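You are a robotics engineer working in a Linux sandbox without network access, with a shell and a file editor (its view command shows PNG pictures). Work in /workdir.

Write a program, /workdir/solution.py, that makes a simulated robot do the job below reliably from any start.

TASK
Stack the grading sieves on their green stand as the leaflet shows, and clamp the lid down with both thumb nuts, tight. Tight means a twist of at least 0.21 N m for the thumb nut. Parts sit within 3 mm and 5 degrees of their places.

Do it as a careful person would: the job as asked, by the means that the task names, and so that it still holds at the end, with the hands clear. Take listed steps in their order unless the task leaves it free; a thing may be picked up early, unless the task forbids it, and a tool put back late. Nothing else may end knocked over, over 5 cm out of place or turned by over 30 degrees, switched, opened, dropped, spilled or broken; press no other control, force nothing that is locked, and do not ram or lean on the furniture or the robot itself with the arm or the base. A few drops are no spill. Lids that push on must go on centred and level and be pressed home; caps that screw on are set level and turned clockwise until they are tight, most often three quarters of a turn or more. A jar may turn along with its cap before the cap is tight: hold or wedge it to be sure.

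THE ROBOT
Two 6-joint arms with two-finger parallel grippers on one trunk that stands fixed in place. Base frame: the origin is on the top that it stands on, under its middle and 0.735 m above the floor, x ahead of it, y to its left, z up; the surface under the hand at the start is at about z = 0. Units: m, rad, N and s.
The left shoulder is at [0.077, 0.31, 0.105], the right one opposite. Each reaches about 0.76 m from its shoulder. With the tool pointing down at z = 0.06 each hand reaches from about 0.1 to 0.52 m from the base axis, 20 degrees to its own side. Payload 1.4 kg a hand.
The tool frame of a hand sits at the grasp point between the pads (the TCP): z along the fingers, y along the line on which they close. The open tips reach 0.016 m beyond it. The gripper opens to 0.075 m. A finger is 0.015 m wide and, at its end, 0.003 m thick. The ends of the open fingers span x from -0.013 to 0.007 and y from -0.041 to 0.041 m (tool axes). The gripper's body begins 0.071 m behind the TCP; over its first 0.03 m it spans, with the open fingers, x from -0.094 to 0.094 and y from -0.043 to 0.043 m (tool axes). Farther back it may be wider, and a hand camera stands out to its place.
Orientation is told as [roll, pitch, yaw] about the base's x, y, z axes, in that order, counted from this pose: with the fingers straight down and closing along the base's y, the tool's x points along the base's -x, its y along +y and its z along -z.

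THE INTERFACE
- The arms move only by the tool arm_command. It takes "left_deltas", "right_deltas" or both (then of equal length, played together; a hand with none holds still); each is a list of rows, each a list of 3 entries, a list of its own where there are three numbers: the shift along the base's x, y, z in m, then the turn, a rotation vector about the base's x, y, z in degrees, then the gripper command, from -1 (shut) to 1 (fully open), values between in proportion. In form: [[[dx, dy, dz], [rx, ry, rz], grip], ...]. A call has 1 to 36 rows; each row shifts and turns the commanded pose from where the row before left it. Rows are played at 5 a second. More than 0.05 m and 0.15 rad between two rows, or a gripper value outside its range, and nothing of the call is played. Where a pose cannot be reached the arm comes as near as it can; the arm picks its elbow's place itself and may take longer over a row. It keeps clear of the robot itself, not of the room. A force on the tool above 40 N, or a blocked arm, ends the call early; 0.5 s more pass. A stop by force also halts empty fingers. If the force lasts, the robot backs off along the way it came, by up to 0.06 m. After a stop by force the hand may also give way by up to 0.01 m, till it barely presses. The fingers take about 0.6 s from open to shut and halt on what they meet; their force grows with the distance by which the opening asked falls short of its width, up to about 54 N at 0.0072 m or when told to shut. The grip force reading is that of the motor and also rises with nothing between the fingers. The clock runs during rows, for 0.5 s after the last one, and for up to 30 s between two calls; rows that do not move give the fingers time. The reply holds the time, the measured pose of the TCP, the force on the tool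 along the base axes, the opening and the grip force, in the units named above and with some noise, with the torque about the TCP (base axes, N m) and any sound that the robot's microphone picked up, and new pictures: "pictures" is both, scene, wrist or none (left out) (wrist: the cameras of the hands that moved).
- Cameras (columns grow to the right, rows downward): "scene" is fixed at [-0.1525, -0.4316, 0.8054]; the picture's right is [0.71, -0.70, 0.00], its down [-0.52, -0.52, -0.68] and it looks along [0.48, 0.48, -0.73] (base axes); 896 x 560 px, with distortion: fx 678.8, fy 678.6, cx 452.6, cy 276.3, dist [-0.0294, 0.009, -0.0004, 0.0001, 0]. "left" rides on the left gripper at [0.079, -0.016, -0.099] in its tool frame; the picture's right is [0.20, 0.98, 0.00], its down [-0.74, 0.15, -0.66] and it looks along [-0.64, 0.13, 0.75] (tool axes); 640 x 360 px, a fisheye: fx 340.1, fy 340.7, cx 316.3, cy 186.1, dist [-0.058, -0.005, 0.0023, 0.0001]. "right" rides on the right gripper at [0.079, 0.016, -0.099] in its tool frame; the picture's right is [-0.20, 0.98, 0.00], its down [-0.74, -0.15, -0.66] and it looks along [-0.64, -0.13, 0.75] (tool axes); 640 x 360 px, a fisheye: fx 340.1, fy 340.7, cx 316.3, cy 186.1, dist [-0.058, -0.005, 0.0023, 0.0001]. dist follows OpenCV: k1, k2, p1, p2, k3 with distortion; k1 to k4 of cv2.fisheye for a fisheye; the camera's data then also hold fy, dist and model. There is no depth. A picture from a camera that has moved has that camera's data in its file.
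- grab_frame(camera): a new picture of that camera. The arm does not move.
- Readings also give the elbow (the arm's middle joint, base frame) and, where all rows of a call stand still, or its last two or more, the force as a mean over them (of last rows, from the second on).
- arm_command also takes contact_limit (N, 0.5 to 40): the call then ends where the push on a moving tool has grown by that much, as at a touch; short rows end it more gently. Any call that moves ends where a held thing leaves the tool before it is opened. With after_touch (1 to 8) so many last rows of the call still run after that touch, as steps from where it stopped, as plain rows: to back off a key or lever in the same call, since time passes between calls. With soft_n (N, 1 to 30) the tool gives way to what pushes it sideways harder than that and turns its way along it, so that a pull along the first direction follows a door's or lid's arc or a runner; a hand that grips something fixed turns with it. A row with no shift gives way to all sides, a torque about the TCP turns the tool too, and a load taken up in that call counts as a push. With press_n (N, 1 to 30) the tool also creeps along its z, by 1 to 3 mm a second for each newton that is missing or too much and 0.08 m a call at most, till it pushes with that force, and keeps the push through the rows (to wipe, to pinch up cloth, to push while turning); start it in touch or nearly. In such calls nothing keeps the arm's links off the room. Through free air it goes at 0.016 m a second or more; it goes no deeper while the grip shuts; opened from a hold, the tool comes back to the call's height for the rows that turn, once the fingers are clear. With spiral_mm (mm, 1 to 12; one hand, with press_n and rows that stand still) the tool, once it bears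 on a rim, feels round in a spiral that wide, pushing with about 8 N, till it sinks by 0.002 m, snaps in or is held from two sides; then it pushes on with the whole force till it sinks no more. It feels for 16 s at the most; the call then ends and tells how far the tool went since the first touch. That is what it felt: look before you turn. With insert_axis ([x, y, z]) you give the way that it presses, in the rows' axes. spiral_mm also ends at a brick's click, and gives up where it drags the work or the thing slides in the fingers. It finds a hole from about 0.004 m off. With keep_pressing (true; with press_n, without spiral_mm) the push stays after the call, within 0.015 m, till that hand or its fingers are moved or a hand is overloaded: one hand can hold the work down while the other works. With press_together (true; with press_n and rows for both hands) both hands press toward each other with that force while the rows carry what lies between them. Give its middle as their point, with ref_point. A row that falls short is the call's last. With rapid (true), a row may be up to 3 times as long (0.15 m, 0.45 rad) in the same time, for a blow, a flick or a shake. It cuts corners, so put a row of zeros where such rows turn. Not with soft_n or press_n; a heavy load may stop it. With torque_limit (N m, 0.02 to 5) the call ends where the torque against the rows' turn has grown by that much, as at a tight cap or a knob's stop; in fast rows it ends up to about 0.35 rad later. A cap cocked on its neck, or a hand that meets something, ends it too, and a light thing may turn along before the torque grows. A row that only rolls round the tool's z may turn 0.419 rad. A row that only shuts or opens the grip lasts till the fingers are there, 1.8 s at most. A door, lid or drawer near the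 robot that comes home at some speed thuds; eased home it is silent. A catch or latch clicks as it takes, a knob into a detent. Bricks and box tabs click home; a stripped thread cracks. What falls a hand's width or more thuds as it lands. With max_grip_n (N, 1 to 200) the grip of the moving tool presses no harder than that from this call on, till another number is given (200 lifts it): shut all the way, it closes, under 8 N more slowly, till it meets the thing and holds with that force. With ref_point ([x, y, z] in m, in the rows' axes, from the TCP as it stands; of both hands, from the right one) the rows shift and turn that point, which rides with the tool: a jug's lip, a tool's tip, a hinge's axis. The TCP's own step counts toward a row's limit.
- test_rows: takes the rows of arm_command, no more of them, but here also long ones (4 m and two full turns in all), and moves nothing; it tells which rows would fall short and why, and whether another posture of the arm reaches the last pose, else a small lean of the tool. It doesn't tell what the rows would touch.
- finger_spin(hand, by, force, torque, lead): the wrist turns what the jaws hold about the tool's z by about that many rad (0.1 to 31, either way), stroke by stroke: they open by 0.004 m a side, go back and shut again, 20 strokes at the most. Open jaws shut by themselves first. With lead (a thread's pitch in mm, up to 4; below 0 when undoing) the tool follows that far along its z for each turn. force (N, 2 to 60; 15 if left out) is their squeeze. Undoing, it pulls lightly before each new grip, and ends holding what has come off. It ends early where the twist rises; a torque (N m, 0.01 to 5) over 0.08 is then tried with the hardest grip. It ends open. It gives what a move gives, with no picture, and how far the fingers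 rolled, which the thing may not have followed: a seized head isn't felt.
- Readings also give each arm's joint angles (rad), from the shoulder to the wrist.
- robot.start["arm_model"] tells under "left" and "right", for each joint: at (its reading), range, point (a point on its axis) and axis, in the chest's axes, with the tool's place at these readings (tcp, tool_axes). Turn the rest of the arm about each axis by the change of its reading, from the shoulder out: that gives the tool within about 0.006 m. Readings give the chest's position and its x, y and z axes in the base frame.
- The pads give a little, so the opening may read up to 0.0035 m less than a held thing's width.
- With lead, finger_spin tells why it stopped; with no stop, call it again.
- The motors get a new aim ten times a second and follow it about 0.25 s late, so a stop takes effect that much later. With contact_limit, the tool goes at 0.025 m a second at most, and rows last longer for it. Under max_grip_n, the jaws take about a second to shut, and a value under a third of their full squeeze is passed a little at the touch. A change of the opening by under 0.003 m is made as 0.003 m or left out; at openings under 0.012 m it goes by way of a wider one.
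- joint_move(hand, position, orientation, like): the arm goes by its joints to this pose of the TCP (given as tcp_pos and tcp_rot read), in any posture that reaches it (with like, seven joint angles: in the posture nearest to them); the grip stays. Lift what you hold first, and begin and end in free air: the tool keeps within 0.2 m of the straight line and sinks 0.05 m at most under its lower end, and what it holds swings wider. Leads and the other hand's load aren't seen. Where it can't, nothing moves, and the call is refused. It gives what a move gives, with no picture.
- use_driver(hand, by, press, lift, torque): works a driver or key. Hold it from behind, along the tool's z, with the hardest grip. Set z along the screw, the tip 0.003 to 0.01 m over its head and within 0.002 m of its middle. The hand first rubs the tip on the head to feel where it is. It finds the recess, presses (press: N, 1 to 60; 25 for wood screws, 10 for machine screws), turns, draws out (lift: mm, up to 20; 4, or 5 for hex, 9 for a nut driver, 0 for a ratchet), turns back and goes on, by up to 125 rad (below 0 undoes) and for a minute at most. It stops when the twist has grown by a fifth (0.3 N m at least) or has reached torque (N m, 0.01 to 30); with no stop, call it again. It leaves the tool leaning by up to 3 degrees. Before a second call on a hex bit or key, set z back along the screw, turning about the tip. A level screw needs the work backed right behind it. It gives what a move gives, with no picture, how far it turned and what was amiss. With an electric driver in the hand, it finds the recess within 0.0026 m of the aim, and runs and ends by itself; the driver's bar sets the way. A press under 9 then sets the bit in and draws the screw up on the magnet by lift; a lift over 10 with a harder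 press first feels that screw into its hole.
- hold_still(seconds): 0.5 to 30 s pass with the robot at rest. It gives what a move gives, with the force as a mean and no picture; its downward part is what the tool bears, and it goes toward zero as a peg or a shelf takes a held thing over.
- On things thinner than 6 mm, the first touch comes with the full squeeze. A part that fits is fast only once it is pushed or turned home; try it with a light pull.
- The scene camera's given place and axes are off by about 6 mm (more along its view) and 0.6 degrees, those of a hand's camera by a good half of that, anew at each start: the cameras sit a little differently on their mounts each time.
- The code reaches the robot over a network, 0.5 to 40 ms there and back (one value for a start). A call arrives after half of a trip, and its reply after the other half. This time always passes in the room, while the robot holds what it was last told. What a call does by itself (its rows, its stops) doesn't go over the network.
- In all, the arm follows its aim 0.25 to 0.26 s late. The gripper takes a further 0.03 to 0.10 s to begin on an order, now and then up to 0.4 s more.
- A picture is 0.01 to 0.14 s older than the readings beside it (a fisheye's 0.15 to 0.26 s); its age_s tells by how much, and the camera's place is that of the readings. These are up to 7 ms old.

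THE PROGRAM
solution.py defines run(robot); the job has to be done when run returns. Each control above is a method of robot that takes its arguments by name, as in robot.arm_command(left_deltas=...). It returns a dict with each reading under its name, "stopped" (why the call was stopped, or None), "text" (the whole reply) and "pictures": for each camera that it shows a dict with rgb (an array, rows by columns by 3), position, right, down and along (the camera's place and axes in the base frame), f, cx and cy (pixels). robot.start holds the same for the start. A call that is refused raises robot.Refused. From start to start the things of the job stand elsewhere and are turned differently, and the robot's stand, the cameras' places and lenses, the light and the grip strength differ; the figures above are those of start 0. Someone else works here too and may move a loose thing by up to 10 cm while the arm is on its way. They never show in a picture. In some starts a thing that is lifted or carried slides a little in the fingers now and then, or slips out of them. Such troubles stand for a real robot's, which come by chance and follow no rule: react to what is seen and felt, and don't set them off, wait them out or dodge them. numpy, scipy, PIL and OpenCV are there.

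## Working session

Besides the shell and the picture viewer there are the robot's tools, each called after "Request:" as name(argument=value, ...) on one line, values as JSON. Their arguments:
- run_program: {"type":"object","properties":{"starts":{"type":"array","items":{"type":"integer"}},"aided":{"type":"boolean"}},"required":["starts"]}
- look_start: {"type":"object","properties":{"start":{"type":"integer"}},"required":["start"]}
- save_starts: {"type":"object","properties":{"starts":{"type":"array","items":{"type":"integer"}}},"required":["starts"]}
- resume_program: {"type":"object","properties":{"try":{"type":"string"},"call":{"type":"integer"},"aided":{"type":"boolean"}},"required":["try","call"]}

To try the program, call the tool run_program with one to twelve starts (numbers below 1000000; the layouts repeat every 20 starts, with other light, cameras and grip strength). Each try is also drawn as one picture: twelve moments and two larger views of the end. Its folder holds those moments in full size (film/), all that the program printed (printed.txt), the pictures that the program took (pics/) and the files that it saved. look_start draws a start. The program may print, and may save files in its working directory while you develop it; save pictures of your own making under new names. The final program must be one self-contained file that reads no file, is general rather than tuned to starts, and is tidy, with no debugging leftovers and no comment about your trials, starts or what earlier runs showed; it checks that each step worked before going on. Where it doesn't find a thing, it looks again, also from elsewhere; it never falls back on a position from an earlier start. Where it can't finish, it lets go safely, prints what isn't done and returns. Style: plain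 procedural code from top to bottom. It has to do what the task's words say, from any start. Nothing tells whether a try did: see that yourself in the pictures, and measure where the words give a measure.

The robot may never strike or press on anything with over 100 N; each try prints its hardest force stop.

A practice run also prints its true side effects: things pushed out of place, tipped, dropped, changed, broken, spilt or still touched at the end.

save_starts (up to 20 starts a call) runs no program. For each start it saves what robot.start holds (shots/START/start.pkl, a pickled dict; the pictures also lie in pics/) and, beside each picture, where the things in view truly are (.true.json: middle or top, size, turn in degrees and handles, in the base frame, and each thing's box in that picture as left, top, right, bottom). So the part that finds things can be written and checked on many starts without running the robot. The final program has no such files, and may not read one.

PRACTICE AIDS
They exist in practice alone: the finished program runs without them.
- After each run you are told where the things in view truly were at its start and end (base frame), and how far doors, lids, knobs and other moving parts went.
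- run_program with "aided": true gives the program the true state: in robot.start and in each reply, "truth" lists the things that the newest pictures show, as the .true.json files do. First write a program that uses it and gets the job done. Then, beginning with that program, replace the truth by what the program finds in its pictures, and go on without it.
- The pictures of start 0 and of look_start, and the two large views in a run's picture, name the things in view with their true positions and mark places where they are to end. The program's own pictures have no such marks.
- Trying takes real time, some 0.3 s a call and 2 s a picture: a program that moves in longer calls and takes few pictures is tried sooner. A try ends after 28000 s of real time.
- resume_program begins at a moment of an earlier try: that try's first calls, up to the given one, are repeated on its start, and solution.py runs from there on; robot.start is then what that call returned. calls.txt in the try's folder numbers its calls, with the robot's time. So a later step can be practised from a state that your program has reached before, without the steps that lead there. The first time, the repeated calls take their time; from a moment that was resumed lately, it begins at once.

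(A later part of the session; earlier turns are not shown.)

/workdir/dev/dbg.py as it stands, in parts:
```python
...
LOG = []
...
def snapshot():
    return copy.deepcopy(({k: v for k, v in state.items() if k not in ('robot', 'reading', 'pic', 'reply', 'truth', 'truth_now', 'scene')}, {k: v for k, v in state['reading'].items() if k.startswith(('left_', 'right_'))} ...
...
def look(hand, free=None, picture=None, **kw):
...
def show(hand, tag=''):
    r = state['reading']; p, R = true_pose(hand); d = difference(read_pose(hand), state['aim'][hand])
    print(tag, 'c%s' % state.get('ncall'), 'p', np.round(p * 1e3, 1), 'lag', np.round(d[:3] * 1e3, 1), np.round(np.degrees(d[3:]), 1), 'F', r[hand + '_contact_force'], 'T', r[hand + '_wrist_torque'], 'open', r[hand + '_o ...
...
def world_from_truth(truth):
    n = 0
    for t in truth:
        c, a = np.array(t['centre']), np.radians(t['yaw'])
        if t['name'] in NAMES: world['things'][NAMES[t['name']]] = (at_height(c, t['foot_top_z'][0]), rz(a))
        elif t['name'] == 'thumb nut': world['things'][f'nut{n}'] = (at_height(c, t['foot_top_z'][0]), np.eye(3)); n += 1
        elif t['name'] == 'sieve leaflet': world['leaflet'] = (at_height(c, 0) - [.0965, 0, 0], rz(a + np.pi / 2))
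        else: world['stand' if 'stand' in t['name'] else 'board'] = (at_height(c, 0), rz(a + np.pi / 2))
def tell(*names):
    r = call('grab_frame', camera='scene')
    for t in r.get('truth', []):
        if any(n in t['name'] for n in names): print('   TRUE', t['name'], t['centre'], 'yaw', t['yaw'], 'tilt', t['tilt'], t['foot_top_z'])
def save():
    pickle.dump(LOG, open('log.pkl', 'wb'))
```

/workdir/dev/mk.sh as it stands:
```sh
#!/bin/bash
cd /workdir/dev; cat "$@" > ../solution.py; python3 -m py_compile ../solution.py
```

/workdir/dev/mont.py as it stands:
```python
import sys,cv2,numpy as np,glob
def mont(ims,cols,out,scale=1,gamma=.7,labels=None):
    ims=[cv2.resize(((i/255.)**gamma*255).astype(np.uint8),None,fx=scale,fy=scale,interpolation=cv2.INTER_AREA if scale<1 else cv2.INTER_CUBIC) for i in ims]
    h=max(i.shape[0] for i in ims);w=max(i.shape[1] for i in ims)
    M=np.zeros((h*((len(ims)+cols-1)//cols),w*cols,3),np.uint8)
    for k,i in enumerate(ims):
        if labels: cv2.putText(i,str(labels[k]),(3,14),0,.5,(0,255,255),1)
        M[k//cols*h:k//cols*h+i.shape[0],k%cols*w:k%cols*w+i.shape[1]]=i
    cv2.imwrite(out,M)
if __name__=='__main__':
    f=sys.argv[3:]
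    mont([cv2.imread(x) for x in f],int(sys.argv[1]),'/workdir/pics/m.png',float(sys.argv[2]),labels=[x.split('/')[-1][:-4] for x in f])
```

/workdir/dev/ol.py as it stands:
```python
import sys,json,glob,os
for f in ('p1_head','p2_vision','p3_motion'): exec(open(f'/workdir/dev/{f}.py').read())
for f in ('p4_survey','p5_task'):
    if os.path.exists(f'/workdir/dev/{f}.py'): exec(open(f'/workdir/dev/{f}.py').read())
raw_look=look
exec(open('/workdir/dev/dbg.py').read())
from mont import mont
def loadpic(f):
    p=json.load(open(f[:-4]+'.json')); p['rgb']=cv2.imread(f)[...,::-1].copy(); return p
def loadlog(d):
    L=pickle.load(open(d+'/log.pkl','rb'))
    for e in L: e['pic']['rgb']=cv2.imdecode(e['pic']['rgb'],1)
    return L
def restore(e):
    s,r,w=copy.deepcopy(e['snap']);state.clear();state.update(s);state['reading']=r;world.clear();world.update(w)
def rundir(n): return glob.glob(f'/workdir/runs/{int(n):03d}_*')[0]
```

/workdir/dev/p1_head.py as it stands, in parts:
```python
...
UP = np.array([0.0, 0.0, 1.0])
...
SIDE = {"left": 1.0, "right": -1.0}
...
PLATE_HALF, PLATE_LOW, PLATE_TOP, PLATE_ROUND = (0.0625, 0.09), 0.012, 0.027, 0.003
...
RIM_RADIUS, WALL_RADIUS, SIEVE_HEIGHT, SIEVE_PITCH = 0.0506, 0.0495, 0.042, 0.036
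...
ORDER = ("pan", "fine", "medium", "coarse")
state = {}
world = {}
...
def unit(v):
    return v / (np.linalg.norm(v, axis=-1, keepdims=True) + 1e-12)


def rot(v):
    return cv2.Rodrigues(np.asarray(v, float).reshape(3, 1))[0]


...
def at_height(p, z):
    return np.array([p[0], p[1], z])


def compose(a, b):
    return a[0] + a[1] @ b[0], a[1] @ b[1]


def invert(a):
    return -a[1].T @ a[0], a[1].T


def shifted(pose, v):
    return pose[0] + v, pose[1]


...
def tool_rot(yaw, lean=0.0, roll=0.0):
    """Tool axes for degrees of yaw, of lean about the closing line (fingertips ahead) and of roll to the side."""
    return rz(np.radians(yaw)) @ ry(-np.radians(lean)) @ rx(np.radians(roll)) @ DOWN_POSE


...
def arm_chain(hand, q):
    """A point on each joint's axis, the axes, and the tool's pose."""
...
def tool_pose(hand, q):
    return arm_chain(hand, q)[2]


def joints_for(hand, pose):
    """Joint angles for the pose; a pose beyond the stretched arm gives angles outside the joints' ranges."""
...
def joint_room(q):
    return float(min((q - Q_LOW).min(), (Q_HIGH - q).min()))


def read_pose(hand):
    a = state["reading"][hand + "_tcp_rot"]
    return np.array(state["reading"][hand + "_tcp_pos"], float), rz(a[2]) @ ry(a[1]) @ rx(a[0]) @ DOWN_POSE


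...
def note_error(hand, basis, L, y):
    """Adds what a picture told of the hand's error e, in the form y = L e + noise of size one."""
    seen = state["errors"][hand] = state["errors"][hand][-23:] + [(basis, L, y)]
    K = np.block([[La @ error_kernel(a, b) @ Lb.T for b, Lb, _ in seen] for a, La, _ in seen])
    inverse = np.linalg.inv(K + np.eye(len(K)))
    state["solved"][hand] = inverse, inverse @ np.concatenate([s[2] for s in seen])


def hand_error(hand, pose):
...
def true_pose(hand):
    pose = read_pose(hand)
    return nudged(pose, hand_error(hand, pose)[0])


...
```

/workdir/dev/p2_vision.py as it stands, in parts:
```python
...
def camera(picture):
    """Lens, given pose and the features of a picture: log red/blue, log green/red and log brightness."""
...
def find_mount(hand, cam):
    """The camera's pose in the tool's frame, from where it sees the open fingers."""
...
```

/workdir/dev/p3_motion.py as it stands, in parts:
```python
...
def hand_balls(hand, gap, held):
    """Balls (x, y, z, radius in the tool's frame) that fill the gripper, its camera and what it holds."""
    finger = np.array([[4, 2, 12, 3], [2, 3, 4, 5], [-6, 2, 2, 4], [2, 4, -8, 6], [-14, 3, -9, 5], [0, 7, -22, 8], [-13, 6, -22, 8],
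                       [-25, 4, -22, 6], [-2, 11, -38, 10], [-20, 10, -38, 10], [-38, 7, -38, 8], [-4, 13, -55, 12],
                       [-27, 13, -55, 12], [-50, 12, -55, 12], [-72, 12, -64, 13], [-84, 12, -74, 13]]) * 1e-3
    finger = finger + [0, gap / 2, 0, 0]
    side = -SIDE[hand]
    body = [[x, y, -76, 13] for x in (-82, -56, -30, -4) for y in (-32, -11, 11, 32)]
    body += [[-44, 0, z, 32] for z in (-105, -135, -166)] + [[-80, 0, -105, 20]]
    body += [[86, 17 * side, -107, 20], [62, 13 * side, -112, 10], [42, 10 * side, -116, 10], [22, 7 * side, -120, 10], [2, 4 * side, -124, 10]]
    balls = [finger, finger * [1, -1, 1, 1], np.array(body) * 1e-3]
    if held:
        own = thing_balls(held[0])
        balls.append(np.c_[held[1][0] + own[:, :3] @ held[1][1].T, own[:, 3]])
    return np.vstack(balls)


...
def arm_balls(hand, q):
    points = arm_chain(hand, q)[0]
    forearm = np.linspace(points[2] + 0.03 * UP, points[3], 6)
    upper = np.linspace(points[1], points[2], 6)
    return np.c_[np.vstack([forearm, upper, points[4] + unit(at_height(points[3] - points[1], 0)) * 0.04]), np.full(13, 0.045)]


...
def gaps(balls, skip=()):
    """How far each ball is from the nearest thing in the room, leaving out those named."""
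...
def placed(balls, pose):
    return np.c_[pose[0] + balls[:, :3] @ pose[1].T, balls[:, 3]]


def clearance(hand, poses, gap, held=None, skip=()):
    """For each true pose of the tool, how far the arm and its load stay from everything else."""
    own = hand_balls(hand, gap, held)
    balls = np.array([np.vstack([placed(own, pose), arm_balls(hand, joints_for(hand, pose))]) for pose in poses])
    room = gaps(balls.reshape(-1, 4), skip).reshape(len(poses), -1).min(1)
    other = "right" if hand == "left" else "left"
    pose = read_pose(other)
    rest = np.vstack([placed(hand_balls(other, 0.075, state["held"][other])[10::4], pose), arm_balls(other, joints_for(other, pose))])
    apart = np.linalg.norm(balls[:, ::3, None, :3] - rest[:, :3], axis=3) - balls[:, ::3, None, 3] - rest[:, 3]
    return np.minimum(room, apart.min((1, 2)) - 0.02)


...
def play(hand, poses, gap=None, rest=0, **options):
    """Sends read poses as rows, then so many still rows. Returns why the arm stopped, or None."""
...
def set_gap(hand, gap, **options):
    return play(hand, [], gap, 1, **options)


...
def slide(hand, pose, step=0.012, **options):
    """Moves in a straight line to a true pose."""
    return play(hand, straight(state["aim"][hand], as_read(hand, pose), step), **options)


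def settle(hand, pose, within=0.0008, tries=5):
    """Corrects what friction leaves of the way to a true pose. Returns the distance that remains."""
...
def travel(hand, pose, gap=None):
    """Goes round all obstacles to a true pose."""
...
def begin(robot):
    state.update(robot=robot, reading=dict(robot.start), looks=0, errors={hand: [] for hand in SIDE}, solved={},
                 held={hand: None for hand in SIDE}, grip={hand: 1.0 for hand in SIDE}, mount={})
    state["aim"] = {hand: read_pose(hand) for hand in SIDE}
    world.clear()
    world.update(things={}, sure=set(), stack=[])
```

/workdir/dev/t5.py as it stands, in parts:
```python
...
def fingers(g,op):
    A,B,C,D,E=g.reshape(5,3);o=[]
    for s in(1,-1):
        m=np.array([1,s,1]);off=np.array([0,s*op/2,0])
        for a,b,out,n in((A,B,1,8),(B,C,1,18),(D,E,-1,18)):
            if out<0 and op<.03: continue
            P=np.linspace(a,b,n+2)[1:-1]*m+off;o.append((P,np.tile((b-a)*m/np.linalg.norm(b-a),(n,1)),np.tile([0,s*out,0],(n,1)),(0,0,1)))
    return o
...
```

```bash
cd /workdir/dev; python3 - <<'E'
import re
s=open('p3_motion.py').read()
s=s.replace("""[-25, 4, -22, 6], [-2, 11, -38, 10], [-20, 10, -38, 10], [-38, 7, -38, 8], [-4, 13, -55, 12],
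                       [-27, 13, -55, 12], [-50, 12, -55, 12], [-72, 12, -64, 13], [-84, 12, -74, 13]]) * 1e-3""","""[-27, 4, -22, 7], [-2, 11, -38, 10], [-20, 10, -38, 10], [-40, 7, -38, 9], [-4, 13, -55, 12],
                       [-29, 13, -55, 12], [-54, 12, -54, 13], [-74, 12, -63, 14], [-85, 12, -74, 13]]) * 1e-3""")
s=s.replace("""    return np.c_[np.vstack([forearm, upper, points[4] + unit(at_height(points[3] - points[1], 0)) * 0.04]), np.full(13, 0.045)]""",
"""    motor = points[4] + np.outer([0.01, 0.05], axes[4])
    return np.c_[np.vstack([forearm, upper, motor]), [0.045] * 12 + [0.038] * 2]""")
s=s.replace("    points = arm_chain(hand, q)[0]\n","    points, axes, _ = arm_chain(hand, q)\n")
s=s.replace("""def clearance(hand, poses, gap, held=None, skip=()):
    \"\"\"For each true pose of the tool, how far the arm and its load stay from everything else.\"\"\"
    own = hand_balls(hand, gap, held)
    balls = np.array([np.vstack([placed(own, pose), arm_balls(hand, joints_for(hand, pose))]) for pose in poses])
    room = gaps(balls.reshape(-1, 4), skip).reshape(len(poses), -1).min(1)
""","""def clearance(hand, poses, gap, held=None, skip=()):
    \"\"\"For each true pose of the tool, how far the arm and its load stay from everything else.\"\"\"
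    own = hand_balls(hand, gap, held)
    balls = np.array([np.vstack([placed(own, pose), arm_balls(hand, joints_for(hand, pose))]) for pose in poses])
    room = gaps(balls.reshape(-1, 4), skip).reshape(len(poses), -1).min(1)
    if "arm" in skip:
        return room
""")
open('p3_motion.py','w').write(s)
E
cat > t9.py <<'E'
exec(open('/workdir/dev/ol.py').read())
class Rb: pass
def load(s):
    r=Rb(); r.start=pickle.load(open(f'/workdir/shots/{s}/start.pkl','rb')); begin(r)
    T={}
    for c in ['scene','left','right']:
        for t in json.load(open(f'/workdir/shots/{s}/pics/000_{c}.true.json'))['things']: T[(t['name'],tuple(t['centre']))]=t
    world['leaflet']=(np.array([.475,.05,0]),np.eye(3))
    world_from_truth(list(T.values())); return r
def wall_grip(foot, yaw, lean, side):
    R = tool_rot(yaw, lean)
    return foot + UP * (SIEVE_HEIGHT - 0.004) - side * WALL_RADIUS * R[:, 1], R
if __name__=='__main__':
  for s in map(int,sys.argv[1:]):
    load(s); print('start',s,world['stand'][0])
    for n,name in enumerate(ORDER):
        seat=at_height(world['stand'][0],PLATE_TOP+n*SIEVE_PITCH)
        for hand in SIDE:
            out=[]
            for lean in (0,10,20,30,40):
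                for side in (1,-1):
                    res=[]
                    for foot,up,gap in ((world['things'][name][0],.045,.04),(seat,.03,.02)):
                        best=(-1,0,0,0)
                        for yaw in range(-180,180,10):
                            g=wall_grip(foot,yaw,lean,side); P=[g,shifted(g,UP*up)]
                            jr=min(joint_room(joints_for(hand,p)) for p in P)
                            if jr<0.03: continue
                            c=clearance(hand,P,gap,None,(name,'arm','plate','ground')+tuple(world['stack'])).min()
                            sc=min(c/.025,jr/.25)
                            if sc>best[0]: best=(sc,yaw,round(c*1e3),round(jr,2))
                        res.append(best)
                    out.append((round(min(res[0][0],res[1][0]),2),lean,side,res[0][1:],res[1][1:]))
            out.sort(reverse=True)
            print('  ',name,hand,[tuple(float(v) if np.isscalar(v) else tuple(map(float,v)) for v in o) for o in out[:2]])
        world['things'][name]=(seat,np.eye(3)); world['stack'].append(name)
E
time python3 t9.py 0 1 9 13
```

```text
start 0 [0.391 0.096 0.   ]
   pan left [(1.07, 40.0, 1.0, (-100.0, 96.0, 0.98), (-60.0, 27.0, 0.88)), (0.9, 30.0, 1.0, (-90.0, 77.0, 0.82), (-90.0, 23.0, 0.62))]
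   pan right [(1.16, 40.0, -1.0, (40.0, 84.0, 0.66), (70.0, 29.0, 1.02)), (0.9, 30.0, -1.0, (40.0, 85.0, 0.84), (90.0, 23.0, 0.61))]
   fine left [(1.16, 40.0, 1.0, (-40.0, 49.0, 0.48), (-70.0, 29.0, 0.86)), (0.9, 30.0, 1.0, (-40.0, 47.0, 0.48), (-90.0, 23.0, 0.48))]
   fine right [(-1.0, 40.0, 1.0, (0.0, 0.0, 0.0), (90.0, 13.0, 0.38)), (-1.0, 40.0, -1.0, (0.0, 0.0, 0.0), (70.0, 29.0, 0.88))]
   medium left [(-1.0, 40.0, 1.0, (0.0, 0.0, 0.0), (-60.0, 38.0, 0.8)), (-1.0, 40.0, -1.0, (0.0, 0.0, 0.0), (40.0, 28.0, 0.21))]
   medium right [(1.51, 40.0, -1.0, (-30.0, 76.0, 0.72), (60.0, 38.0, 0.74)), (1.27, 30.0, -1.0, (-20.0, 82.0, 0.79), (70.0, 32.0, 0.36))]
   coarse left [(1.81, 40.0, 1.0, (20.0, 55.0, 0.55), (-70.0, 45.0, 0.57)), (1.55, 30.0, 1.0, (0.0, 59.0, 0.57), (-60.0, 39.0, 0.42))]
   coarse right [(1.81, 40.0, -1.0, (110.0, 57.0, 0.55), (70.0, 45.0, 0.56)), (0.93, 40.0, 1.0, (40.0, 48.0, 0.7), (60.0, 23.0, 0.47))]
start 1 [0.341 0.146 0.   ]
   pan left [(1.07, 40.0, 1.0, (-90.0, 67.0, 0.75), (-60.0, 27.0, 0.65)), (0.99, 40.0, -1.0, (-50.0, 50.0, 0.76), (-110.0, 29.0, 0.25))]
   pan right [(1.16, 40.0, -1.0, (70.0, 61.0, 0.62), (70.0, 29.0, 1.01)), (0.9, 30.0, -1.0, (70.0, 60.0, 0.8), (90.0, 23.0, 0.63))]
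   fine left [(1.16, 40.0, 1.0, (100.0, 49.0, 0.6), (-70.0, 29.0, 0.78)), (0.9, 30.0, 1.0, (100.0, 60.0, 0.55), (-90.0, 23.0, 0.44))]
   fine right [(-1.0, 40.0, 1.0, (0.0, 0.0, 0.0), (90.0, 13.0, 0.5)), (-1.0, 40.0, -1.0, (0.0, 0.0, 0.0), (70.0, 29.0, 0.87))]
   medium left [(1.51, 40.0, 1.0, (-130.0, 52.0, 0.58), (-60.0, 38.0, 0.73)), (1.27, 30.0, 1.0, (-130.0, 37.0, 0.36), (-70.0, 32.0, 0.48))]
   medium right [(1.51, 40.0, -1.0, (-20.0, 69.0, 0.54), (60.0, 38.0, 0.7)), (1.18, 30.0, -1.0, (-10.0, 77.0, 0.57), (80.0, 30.0, 0.3))]
   coarse left [(1.81, 40.0, 1.0, (40.0, 48.0, 0.49), (-70.0, 45.0, 0.5)), (1.55, 30.0, 1.0, (10.0, 48.0, 0.44), (-60.0, 39.0, 0.4))]
   coarse right [(-1.0, 40.0, 1.0, (0.0, 0.0, 0.0), (70.0, 26.0, 0.37)), (-1.0, 40.0, -1.0, (0.0, 0.0, 0.0), (70.0, 45.0, 0.54))]
start 9 [0.341 0.046 0.   ]
   pan left [(1.16, 40.0, -1.0, (-40.0, 50.0, 1.06), (-110.0, 29.0, 0.4)), (1.07, 40.0, 1.0, (-110.0, 66.0, 0.92), (-60.0, 27.0, 0.85))]
   pan right [(1.16, 40.0, 1.0, (-20.0, 72.0, 0.51), (110.0, 29.0, 0.43)), (1.16, 40.0, -1.0, (20.0, 64.0, 0.55), (70.0, 29.0, 1.11))]
   fine left [(1.16, 40.0, 1.0, (-30.0, 91.0, 0.47), (-70.0, 29.0, 0.94)), (1.04, 40.0, -1.0, (-20.0, 141.0, 0.64), (-110.0, 29.0, 0.26))]
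   fine right [(-1.0, 40.0, 1.0, (0.0, 0.0, 0.0), (110.0, 29.0, 0.27)), (-1.0, 40.0, -1.0, (0.0, 0.0, 0.0), (70.0, 29.0, 0.97))]
   medium left [(-1.0, 40.0, 1.0, (0.0, 0.0, 0.0), (-60.0, 38.0, 0.84)), (-1.0, 40.0, -1.0, (0.0, 0.0, 0.0), (-100.0, 21.0, 0.29))]
   medium right [(1.51, 40.0, -1.0, (-50.0, 79.0, 0.62), (60.0, 38.0, 0.84)), (1.27, 30.0, -1.0, (-40.0, 84.0, 0.65), (70.0, 32.0, 0.55))]
   coarse left [(1.81, 40.0, 1.0, (-80.0, 91.0, 0.48), (-70.0, 45.0, 0.65)), (1.7, 30.0, 1.0, (-30.0, 54.0, 0.54), (-70.0, 45.0, 0.43))]
   coarse right [(1.81, 40.0, -1.0, (100.0, 56.0, 0.88), (70.0, 45.0, 0.68)), (1.55, 30.0, -1.0, (100.0, 48.0, 0.55), (60.0, 39.0, 0.39))]
start 13 [0.391 0.196 0.   ]
   pan left [(1.07, 40.0, 1.0, (-50.0, 78.0, 0.76), (-60.0, 27.0, 0.77)), (0.9, 30.0, -1.0, (-50.0, 47.0, 0.91), (-90.0, 23.0, 0.34))]
   pan right [(1.16, 40.0, -1.0, (70.0, 74.0, 0.86), (70.0, 29.0, 0.79)), (-0.49, 40.0, 1.0, (30.0, 59.0, 0.85), (10.0, -12.0, 0.53))]
   fine left [(1.16, 40.0, 1.0, (90.0, 44.0, 0.52), (-70.0, 29.0, 0.66)), (0.97, 40.0, -1.0, (10.0, 108.0, 1.05), (60.0, 27.0, 0.24))]
   fine right [(-1.0, 40.0, 1.0, (0.0, 0.0, 0.0), (50.0, -9.0, 0.49)), (-1.0, 40.0, -1.0, (0.0, 0.0, 0.0), (70.0, 29.0, 0.58))]
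   medium left [(1.51, 40.0, 1.0, (-110.0, 81.0, 0.8), (-60.0, 38.0, 0.65)), (1.27, 30.0, 1.0, (-100.0, 64.0, 0.63), (-70.0, 32.0, 0.4))]
   medium right [(-1.0, 40.0, 1.0, (70.0, 129.0, 0.75), (0.0, 0.0, 0.0)), (-1.0, 40.0, -1.0, (-10.0, 97.0, 0.74), (0.0, 0.0, 0.0))]
   coarse left [(1.8, 40.0, 1.0, (-50.0, 61.0, 0.63), (-60.0, 45.0, 0.51)), (1.36, 30.0, 1.0, (-60.0, 46.0, 0.47), (-60.0, 39.0, 0.34))]
   coarse right [(-1.0, 40.0, 1.0, (0.0, 0.0, 0.0), (0.0, 0.0, 0.0)), (-1.0, 40.0, -1.0, (0.0, 0.0, 0.0), (0.0, 0.0, 0.0))]
real	0m5.011s
user	0m5.015s
sys	0m0.099s
```

```bash
cd /workdir/dev; cat > p5_task.py <<'E'


# ---------------------------------------------------------------- choosing grips

def rating(hand, poses, gap, skip=()):
    """How well these true poses suit: 1 with ample room in the joints and around the arm, under 0.3 if too tight."""
    room = min(joint_room(joints_for(hand, compose(pose, state["offset"][hand]))) for pose in poses)
    if room < 0.06:
        return room
    own = hand_balls(hand, gap, None)
    balls = np.array([np.vstack([placed(own, pose), arm_balls(hand, joints_for(hand, pose))]) for pose in poses])
    wanted = np.minimum(0.003 + 0.17 * np.linalg.norm(balls[0, :, :3] - poses[0][0], axis=1), 0.03)
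    leeway = (gaps(balls.reshape(-1, 4), skip).reshape(len(poses), -1) / wanted).min()
    return min(room / 0.2, leeway, 1) + 0.1 * min(room, 0.6) + 0.05 * min(leeway, 2)


def best_yaw(hand, poses_for, gap, skip, step=10):
    """The rating and the yaw of the best among the moves poses_for(yaw)."""
    return max((rating(hand, poses_for(yaw), gap, skip), yaw) for yaw in range(-180, 180, step))


def wall_grip(foot, yaw, lean, side):
    """The tool's pose for pinching the wall of a sieve that lies on that side of the fingers."""
    R = tool_rot(yaw, lean)
    return foot + UP * (SIEVE_HEIGHT - 0.004) + R @ [0.0025, -side * WALL_RADIUS, 0], R


def with_lift(pose, height):
    return [pose, shifted(pose, UP * height)]


def next_seat():
    return at_height(world["stand"][0], PLATE_TOP + len(world["stack"]) * SIEVE_PITCH)


def plan_sieve(name, target):
    """The best way to bring a sieve to the target: rating, hand, lean, side, yaw to pick up and yaw to put down."""
    plans = []
    for hand in SIDE:
        for lean, liking in ((30, 0.0), (38, -0.15), (20, -0.05)):
            for side in (1, -1):
                pick = best_yaw(hand, lambda yaw: with_lift(wall_grip(world["things"][name][0], yaw, lean, side), 0.045), 0.04, [name])
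                if pick[0] > 0.3:
                    put = best_yaw(hand, lambda yaw: with_lift(wall_grip(target, yaw, lean, side), 0.03), 0.02, [name])
                    plans.append((min(pick[0], put[0]) + liking + 0.05 * (hand == "left"), hand, lean, side, pick[1], put[1]))
    return max(plans, default=(-1,))
E
cat > e4.py <<'E'

def park(h):
    travel(h, tool_pose(h, np.array([.9*SIDE[h], -.45, 1.75, 1.3, 0, 0])))

def stack_try(name):
    seat = next_seat()
    pl = plan_sieve(name, seat); print(name, pl)
    _, h, lean, side, yaw_pick, yaw_place = pl
    park('left' if h == 'right' else 'right')
    T = world['things'][name]
    g = wall_grip(T[0], yaw_pick, lean, side)
    travel(h, shifted(g, UP * .06), .04)
    f = look(h, {name: [.004, .004, 0, 0, 0, 0]}); T = world['things'][name] = f['poses'][name]
    g = wall_grip(T[0], yaw_pick, lean, side)
    slide(h, shifted(g, UP * .025)); slide(h, g); settle(h, g); show(h, 'at grasp')
    f = look(h, {name: [.002, .002, 0, 0, 0, 0]})
    set_gap(h, 0); show(h, 'shut'); tell(name)
    state['held'][h] = (name, compose(invert(true_pose(h)), world['things'].pop(name)))
    slide(h, shifted(g, UP * .05)); show(h, 'lifted')
    def relook():
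        f = look(h, {name: [.003, .003, .003, .06, .06, 0]}); state['held'][h] = (name, compose(invert(f['tool']), f['poses'][name]))
    relook(); tell(name)
    def goal(up):
        R = tool_rot(yaw_place, lean); ax = R @ state['held'][h][1][1][:, 2]
        R = rot(np.cross(ax, UP)) @ R
        return seat + UP * up - R @ state['held'][h][1][0], R
    travel(h, goal(.03)); relook()
    slide(h, goal(.012)); settle(h, goal(.012)); relook(); settle(h, goal(.012)); show(h, 'hover'); tell(name)
    for up in (.008, .004, 0, -.004, -.008):
        play(h, [shifted(state['aim'][h], -UP * .004)], rest=2); show(h, up)
    relook(); tell(name)
    set_gap(h, .02); state['held'][h] = None
    world['things'][name] = (seat, np.eye(3)); world['stack'].append(name)
    p, R = true_pose(h)
    slide(h, (p + UP * .035, R)); look(h, {name: [.002, .002, .003, .03, .03, 0]}); tell(name, 'stand')

def run(robot):
    begin(robot); world_from_truth(robot.start['truth'])
    try:
        for h in SIDE:
            state['mount'][h], q = find_mount(h, camera(robot.start['pictures'][h])); print(h, state['mount'][h][0], q)
        h = 'right'
        travel(h, (np.array([.26, -.15, .16]), tool_rot(30, 12))); look(h)
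        park(h)
        h = 'left'
        travel(h, (np.array([.26, .27, .2]), tool_rot(-40, 12))); look(h)
        for name in ORDER: stack_try(name)
        park('left'); park('right')
    except Exception: traceback.print_exc(file=__import__('sys').stdout)
    save()
E
python3 - <<'E'
s=open('/workdir/dev/p1_head.py').read()
s=s.replace("""    state["solved"][hand] = inverse, inverse @ np.concatenate([s[2] for s in seen])
""","""    state["solved"][hand] = inverse, inverse @ np.concatenate([s[2] for s in seen])
    state["offset"][hand] = compose(invert(true_pose(hand)), read_pose(hand))
""")
open('/workdir/dev/p1_head.py','w').write(s)
s=open('/workdir/dev/p3_motion.py').read()
s=s.replace("""grip={hand: 1.0 for hand in SIDE}, mount={})""","""grip={hand: 1.0 for hand in SIDE}, mount={},
                 offset={hand: (np.zeros(3), np.eye(3)) for hand in SIDE})""")
s=s.replace("""    if "arm" in skip:
        return room
""","")
open('/workdir/dev/p3_motion.py','w').write(s)
s=open('/workdir/dev/dbg.py').read()
s=s.replace("""    pickle.dump(LOG, open('log.pkl', 'wb'))""","""    pickle.dump(LOG, open('log.pkl', 'wb')); pickle.dump(snapshot(), open('end.pkl', 'wb'))""")
open('/workdir/dev/dbg.py','w').write(s)
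E
python3 - <<'E'
exec(open('/workdir/dev/p1_head.py').read())
for q in ([.9,-.45,1.75,1.3,0,0],[.9,-.6,2.0,1.2,0,0],[.9,-.8,2.3,1.2,0,0]):
    P,a,(p,R)=arm_chain('left',np.array(q)); print(np.round(P,3),p,R[:,2])
E
```

```text
[[0.06  0.3   0.   ]
 [0.072 0.316 0.105]
 [0.001 0.226 0.343]
 [0.138 0.398 0.466]
 [0.162 0.428 0.403]
 [0.162 0.428 0.403]] [0.19138522 0.46556617 0.23747631] [ 0.32044079  0.4038061  -0.85688875]
[[ 0.06   0.3    0.   ]
 [ 0.072  0.316  0.105]
 [-0.02   0.199  0.323]
 [ 0.124  0.38   0.424]
 [ 0.147  0.41   0.36 ]
 [ 0.147  0.41   0.36 ]] [0.17707615 0.44753447 0.19506511] [ 0.32044079  0.4038061  -0.85688875]
[[ 0.06   0.3    0.   ]
 [ 0.072  0.316  0.105]
 [-0.045  0.167  0.289]
 [ 0.104  0.355  0.366]
 [ 0.124  0.38   0.299]
 [ 0.124  0.38   0.299]] [0.14309697 0.40471533 0.13005763] [ 0.26566359  0.33477816 -0.90407214]
```

```bash
cd /workdir/dev; ./mk.sh p1_head.py p2_vision.py p3_motion.py p5_task.py dbg.py e4.py
```

```text
(no output)
```

Request:
run_program(starts=[0], aided=true)

```text
start 0: the program ran to its end; ended at 23 s after 21 calls; force stops 0; side effects: sieve pan is still touched; picture: runs/006_start0/film.png
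truly, at the start (base frame, m): catch pan middle [0.281, -0.074, 0.03], turned -90.0 degrees; fine sieve middle [0.303, 0.426, 0.03], turned 32.0 degrees; medium sieve middle [0.337, -0.286, 0.03], turned 20.0 degrees; coarse sieve middle [0.281, 0.266, 0.03], turned -90.0 degrees; clamp lid middle [0.441, -0.109, 0.03], turned -78.0 degrees; thumb nut middle [0.488, 0.386, 0.018], turned 18.0 degrees; thumb nut middle [0.389, 0.248, 0.018], turned -149.0 degrees; sieve work board middle [0.351, 0.096, 0.005], turned -90.0 degrees; sieve stand middle [0.391, 0.096, 0.101], turned -90.0 degrees; sieve leaflet middle [0.626, 0.029, 0.133], turned -89.0 degrees
truly, at the end (base frame, m): catch pan middle [0.28, -0.07, 0.072], turned -87.0 degrees; fine sieve middle [0.303, 0.426, 0.03], turned 32.0 degrees; medium sieve middle [0.337, -0.286, 0.03], turned 20.0 degrees; coarse sieve middle [0.281, 0.266, 0.03], turned -90.0 degrees; clamp lid middle [0.441, -0.109, 0.03], turned -78.0 degrees; thumb nut middle [0.488, 0.386, 0.018], turned 18.0 degrees; thumb nut middle [0.389, 0.248, 0.018], turned -149.0 degrees; sieve work board middle [0.351, 0.096, 0.005], turned -90.0 degrees; sieve stand middle [0.391, 0.096, 0.101], turned -90.0 degrees; sieve leaflet middle [0.626, 0.029, 0.133], turned -89.0 degrees
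left [ 0.0789 -0.0191 -0.0997] 0.9401709401709402
right [ 0.0727  0.0155 -0.094 ] 0.9739130434782609
   look0 c1 r ok d [-2.4  8.7  2.7] [ 2.1 -3.2 -2.6] sd [0.8 0.6 0.7] board:99/0.96 plate:82/0.95 seat:21/1.00 rods:16/0.75
   look1 c3 l ok d [ 2.4  3.7 -2.7] [ 0.7  2.2 -3.4] sd [0.6 0.4 0.6] board:123/0.98 plate:90/0.90 seat:31/0.74 rods:46/0.89
pan (np.float64(1.151181549876127), 'left', 30, -1, -10, -90)
   look2 c5 l ok d [ 5.   6.7 -4. ] [ 4.8  0.1 -0.4] sd [0.4 0.4 0.2] board:77/0.78 plate:116/0.92 seat:40/0.45 rods:48/0.90 pan:61/0.97 | pan [280.8 -77.2   9. ] tilt 0.0
at grasp c12 p [287.1 -28.7  44.7] lag [-0.4  0.7 -0.6] [ 0.2 -0.1 -0.2] F [-0.4, 1.1, -0.9] T [-0.02, 0.02, -0.03] open 0.04 0.1
   look3 c12 l ok d [-0.1 -1.  -1. ] [ 0.  -0.3 -0.1] sd [0.5 0.8 0.1] board:70/0.60 plate:84/0.77 seat:39/0.31 rods:32/0.97 pan:70/0.89 | pan [281.1 -77.7   9. ] tilt 0.0
shut c13 p [287.1 -28.7  43.7] lag [-0.3  1.7 -0.6] [ 0.4 -0.1 -0.3] F [0.2, 1.3, -0.2] T [0.02, -0.01, -0.03] open 0.0036 53.9
   TRUE catch pan [0.284, -0.075, 0.031] yaw -87.0 tilt 2 [0.009, 0.054]
lifted c14 p [286.2 -22.9  86.4] lag [-0.8  5.  -9.8] [ 1.7  0.8 -0. ] F [-0.3, 0.5, -2.4] T [-0.01, -0.05, 0.0] open 0.0036 53.8
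   look4 c14 l ok d [-1.2 -1.4 -2.1] [-0.1 -0.  -0.1] sd [0.5 0.4 0.4] board:57/0.42 plate:122/0.84 seat:40/0.33 rods:60/0.83 pan:59/0.56 | pan [279.2 -71.2  51.2] tilt 1.4
   TRUE catch pan [0.28, -0.07, 0.072] yaw -87.0 tilt 1 [0.05, 0.094]
Traceback (most recent call last):
  File "solution.py", line 927, in run
    for name in ORDER: stack_try(name)
                       ~~~~~~~~~^^^^^^
  File "solution.py", line 907, in stack_try
    travel(h, goal(.03)); relook()
    ~~~~~~^^^^^^^^^^^^^^
  File "solution.py", line 767, in travel
    raise GiveUp(f"the {hand} arm has no free way to {np.round(pose[0], 3)}")
<run_path>.GiveUp: the left arm has no free way to [0.438 0.099 0.09 ]
```

```bash
cd /workdir; python3 dev/mont.py 2 0.8 runs/006_start0/look002.jpg runs/006_start0/look003.jpg runs/006_start0/look004.jpg runs/006_start0/look000.jpg
```

```text
(no output)
```

View /workdir/pics/m.png

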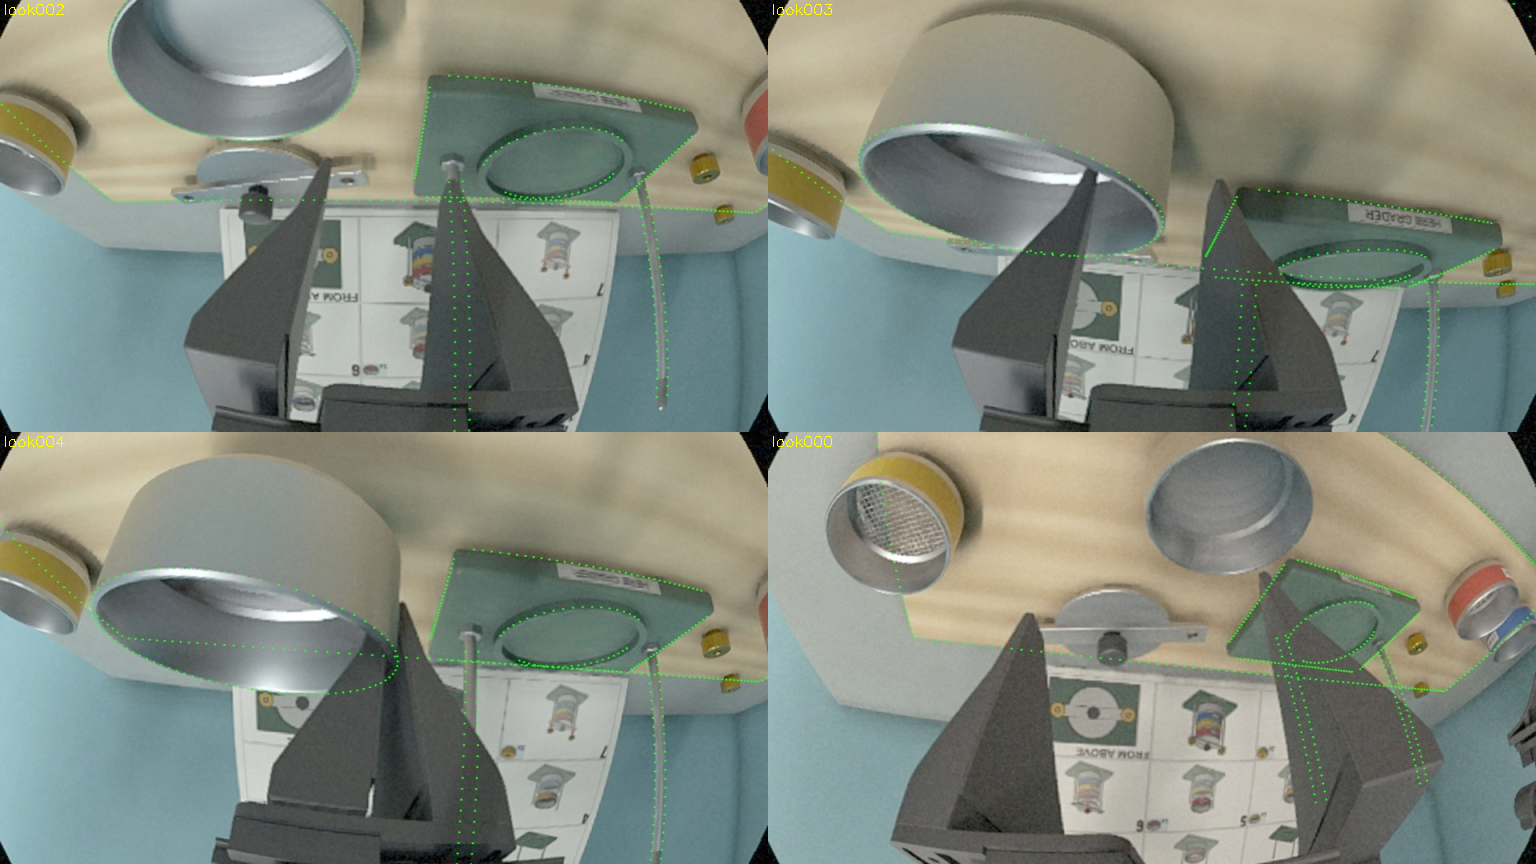

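```bash
cd /workdir; ls runs/006_start0/pics | head -30; cat > dev/crop.py <<'E'
import sys,cv2,numpy as np
from mont import mont
ims=[]
for a in sys.argv[3:]:
    f,b=a.split(':'); x0,y0,x1,y1=map(int,b.split(','))
    ims.append(cv2.imread(f)[y0:y1,x0:x1])
mont(ims,int(sys.argv[1]),'/workdir/pics/m.png',float(sys.argv[2]))
E
cd dev; python3 - <<'E'
exec(open('/workdir/dev/ol.py').read())
L=loadlog(rundir(6))
for i,e in enumerate(L): cv2.imwrite(f'/workdir/pics/r6_{i}.png',e['pic']['rgb'][...,::-1])
E
python3 crop.py 2 2.8 ../pics/r6_3.png:60,0,350,230 ../pics/r6_2.png:320,40,610,200 ../pics/r6_2.png:60,0,350,200 ../pics/r6_4.png:340,70,630,230
```

```text
000_left.json
000_left.png
000_right.json
000_right.png
000_scene.json
000_scene.png
002_right.json
002_right.png
006_left.json
006_left.png
010_left.json
010_left.png
019_left.json
019_left.png
021_scene.json
021_scene.png
023_left.json
023_left.png
024_scene.json
024_scene.png
```

View /workdir/pics/m.png

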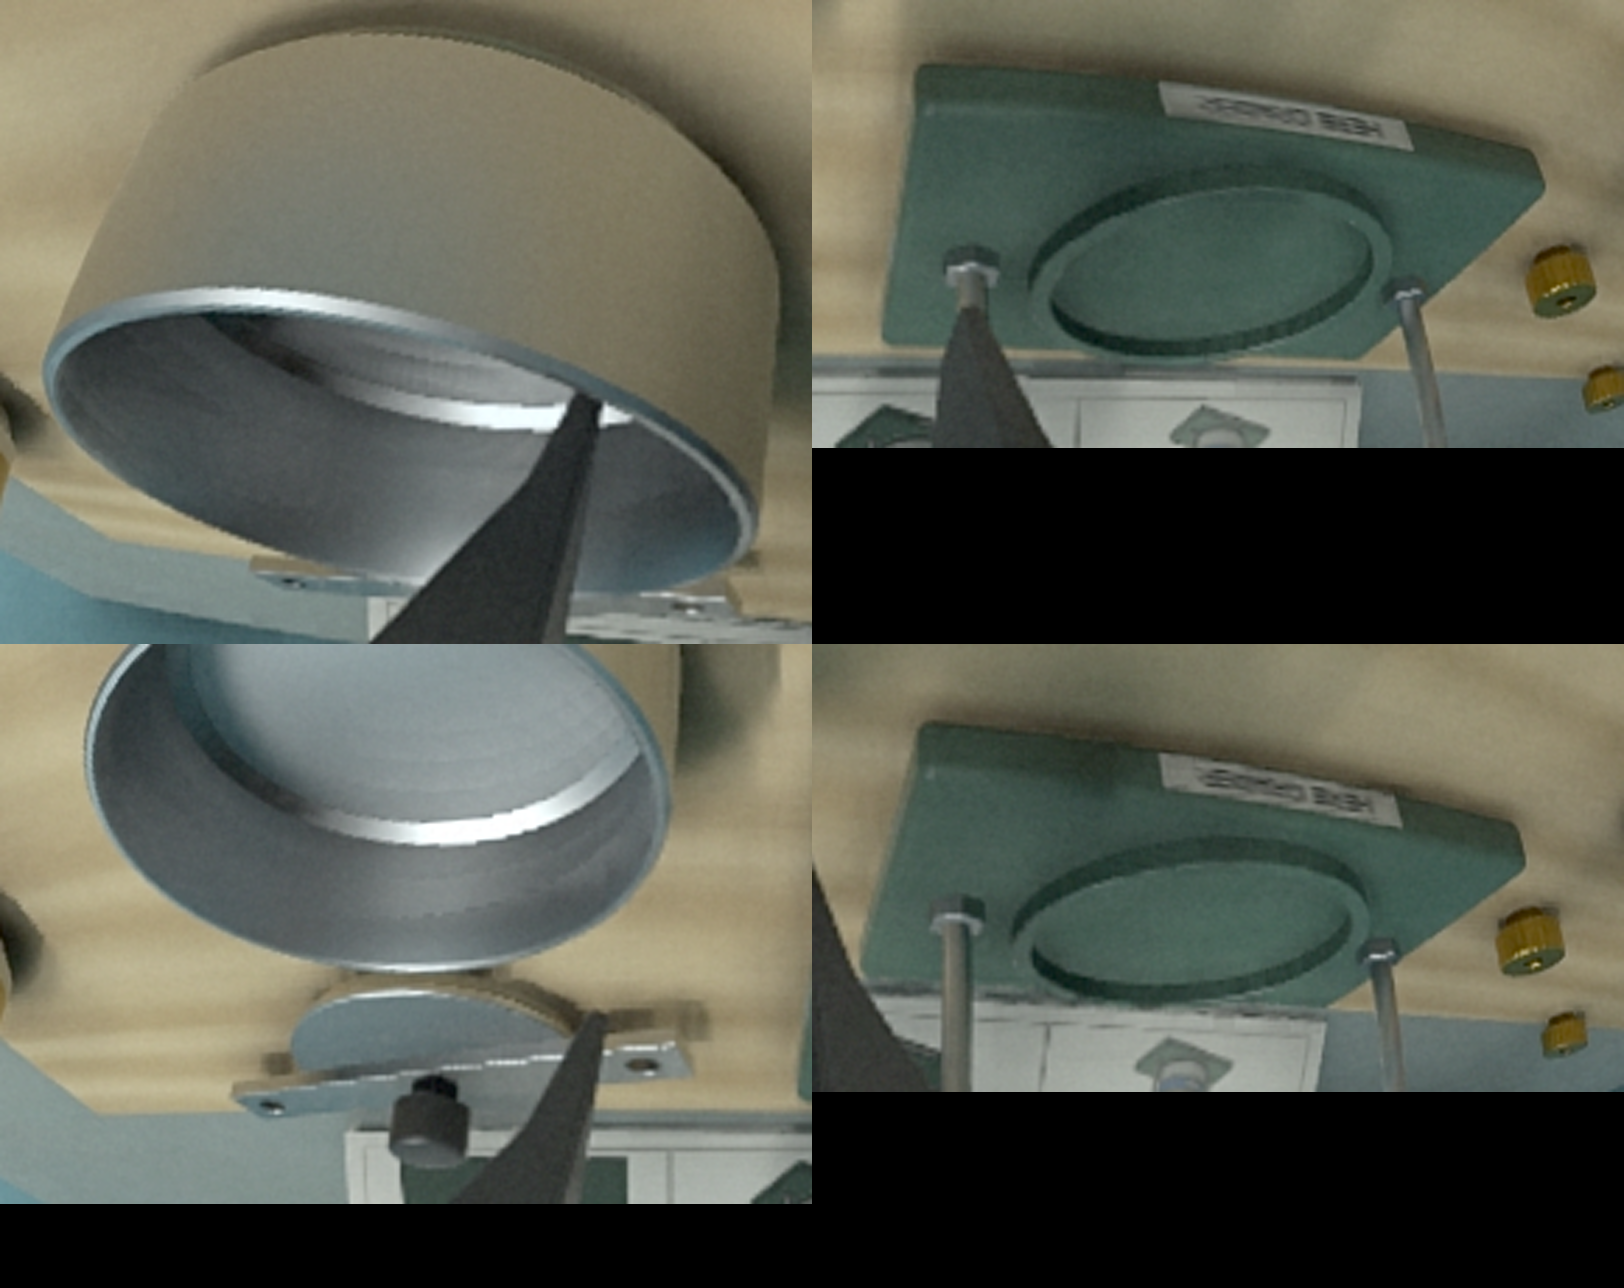

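```bash
cd /workdir/dev; python3 - <<'E'
s=open('p5_task.py').read()
s=s.replace('''def next_seat():''','''def way_in(pose):
    """From a place on the stand back to where the way in between the rods begins."""
    return [pose] + [shifted(pose, world["stand"][1] @ [-x, 0, 0.032]) for x in (0, 0.035, 0.07, 0.105)]


def next_seat():''')
s=s.replace("lambda yaw: with_lift(wall_grip(target, yaw, lean, side), 0.03)","lambda yaw: way_in(wall_grip(target, yaw, lean, side))")
open('p5_task.py','w').write(s)
s=open('e4.py').read()
s=s.replace("travel(h, goal(.03)); relook()","travel(h, way_in(goal(0))[-1]); relook(); slide(h, goal(.032)); relook()")
open('e4.py','w').write(s)
E
./mk.sh p1_head.py p2_vision.py p3_motion.py p5_task.py dbg.py e4.py
```

```text
(no output)
```

Request:
run_program(starts=[0], aided=true)

```text
start 0: the program ran to its end; ended at 169 s after 162 calls; force stops 0; side effects: none; picture: runs/007_start0/film.png
truly, at the start (base frame, m): catch pan middle [0.281, -0.074, 0.03], turned -90.0 degrees; fine sieve middle [0.303, 0.426, 0.03], turned 32.0 degrees; medium sieve middle [0.337, -0.286, 0.03], turned 20.0 degrees; coarse sieve middle [0.281, 0.266, 0.03], turned -90.0 degrees; clamp lid middle [0.441, -0.109, 0.03], turned -78.0 degrees; thumb nut middle [0.488, 0.386, 0.018], turned 18.0 degrees; thumb nut middle [0.389, 0.248, 0.018], turned -149.0 degrees; sieve work board middle [0.351, 0.096, 0.005], turned -90.0 degrees; sieve stand middle [0.391, 0.096, 0.101], turned -90.0 degrees; sieve leaflet middle [0.626, 0.029, 0.133], turned -89.0 degrees
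truly, at the end (base frame, m): catch pan middle [0.392, 0.096, 0.048], turned -103.0 degrees; fine sieve middle [0.393, 0.096, 0.082], turned -58.0 degrees; medium sieve middle [0.393, 0.096, 0.116], turned 42.0 degrees; coarse sieve middle [0.393, 0.097, 0.15], turned -151.0 degrees; clamp lid middle [0.441, -0.109, 0.03], turned -78.0 degrees; thumb nut middle [0.488, 0.386, 0.018], turned 18.0 degrees; thumb nut middle [0.389, 0.248, 0.018], turned -149.0 degrees
88 | coarse [280.8 267.3   9. ] tilt 0.0
shut c92 p [287.3 216.5  43.4] lag [1.1 0.5 1.8] [-0.1  0.   0.1] F [0.2, 0.0, -0.1] T [-0.06, -0.05, 0.0] open 0.0032 54.3
   TRUE coarse sieve [0.282, 0.264, 0.031] yaw -91.0 tilt 1 [0.009, 0.052]
lifted c93 p [285.8 218.6  93. ] lag [-1.3  0.6 -2.9] [ 0.2  1.1 -0. ] F [0.5, -0.3, -0.8] T [-0.06, -0.03, 0.03] open 0.0032 54.1
   look28 c93 l ok d [-0.6 -2.7 -2. ] [ 0.   0.1 -0.4] sd [0.2 0.2 0.2] board:43/0.93 plate:93/0.95 rods:74/0.95 coarse:54/0.48 | coarse [280.2 266.5  57.1] tilt 1.3
   TRUE coarse sieve [0.28, 0.264, 0.079] yaw -91.0 tilt 1 [0.056, 0.102]
   look29 c94 l ok d [-1.2  2.  -0.2] [ 0.3 -0.   0.6] sd [0.7 0.5 0.6] board:78/1.00 plate:56/0.98 rods:48/0.90 coarse:53/0.89 | coarse [281.2  99.6 168.4] tilt 1.2
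   look30 c95 l ok d [-2.8 -2.5  1.7] [-0.2  0.1 -0.4] sd [0.5 0.2 0.6] board:79/0.94 plate:16/0.88 rods:50/0.82 coarse:53/0.96 | coarse [385.8  93.4 166.1] tilt 1.0
   look31 c98 l ok d [0.9 0.2 0.3] [ 0.1 -0.1  0. ] sd [0.4 0.2 0.5] board:79/0.92 plate:19/0.84 rods:52/0.90 coarse:53/0.87 | coarse [391.6  97.  147.4] tilt 0.2
hover c99 p [352.7  67.6 181. ] lag [-2.2  1.1 -4.4] [ 0.9  1.3 -0. ] F [1.4, -0.8, -0.5] T [-0.02, 0.1, 0.01] open 0.0032 54.2
   TRUE coarse sieve [0.393, 0.097, 0.168] yaw -151.0 tilt 1 [0.146, 0.19]
0.008 c100 p [352.4  67.4 176.5] lag [-2.5  0.8 -4.9] [ 0.9  1.3 -0. ] F [0.8, -1.1, -1.0] T [-0.01, 0.04, 0.03] open 0.0032 53.8
0.004 c101 p [352.1  67.3 172.2] lag [-2.8  0.6 -5.1] [ 0.9  1.3 -0. ] F [0.9, -0.6, 0.0] T [-0.03, 0.05, -0.03] open 0.0032 53.9
0 c102 p [352.5  67.9 169.1] lag [-2.4  1.1 -4.2] [0.9 1.3 0.2] F [0.5, -0.9, 0.0] T [-0.02, 0.04, 0.03] open 0.0032 54.3
-0.004 c103 p [353.   67.5 164.1] lag [-2.   0.6 -5.1] [0.8 1.2 0. ] F [1.0, -0.7, -0.2] T [-0.02, 0.04, 0.01] open 0.0032 53.5
-0.008 c104 p [353.   67.7 163.8] lag [-2.1  0.8 -1.3] [0.5 0.8 0.1] F [1.1, -1.2, 1.1] T [0.07, 0.12, 0.04] open 0.0032 54.2
   look32 c104 l ok d [0.5 0.1 0.8] [-0.1  0.1 -0. ] sd [0.3 0.2 0.4] board:80/0.89 plate:24/0.88 rods:55/0.89 coarse:53/0.92 | coarse [392.6  96.5 131.1] tilt 0.7
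   TRUE coarse sieve [0.393, 0.097, 0.151] yaw -151.0 tilt 2 [0.128, 0.174]
   look33 c106 l ok d [ 0.9  0.2 -0.6] [ 0.1 -0.1  0.1] sd [0.3 0.2 0.5] board:75/0.92 plate:5/0.60 rods:53/0.85 coarse:34/1.00 | coarse [391.7  96.  131.4] tilt 0.7
   TRUE coarse sieve [0.393, 0.097, 0.15] yaw -151.0 tilt 0 [0.129, 0.171]
   TRUE sieve stand [0.391, 0.096, 0.101] yaw -90.0 tilt 0 [0.009, 0.194]
```

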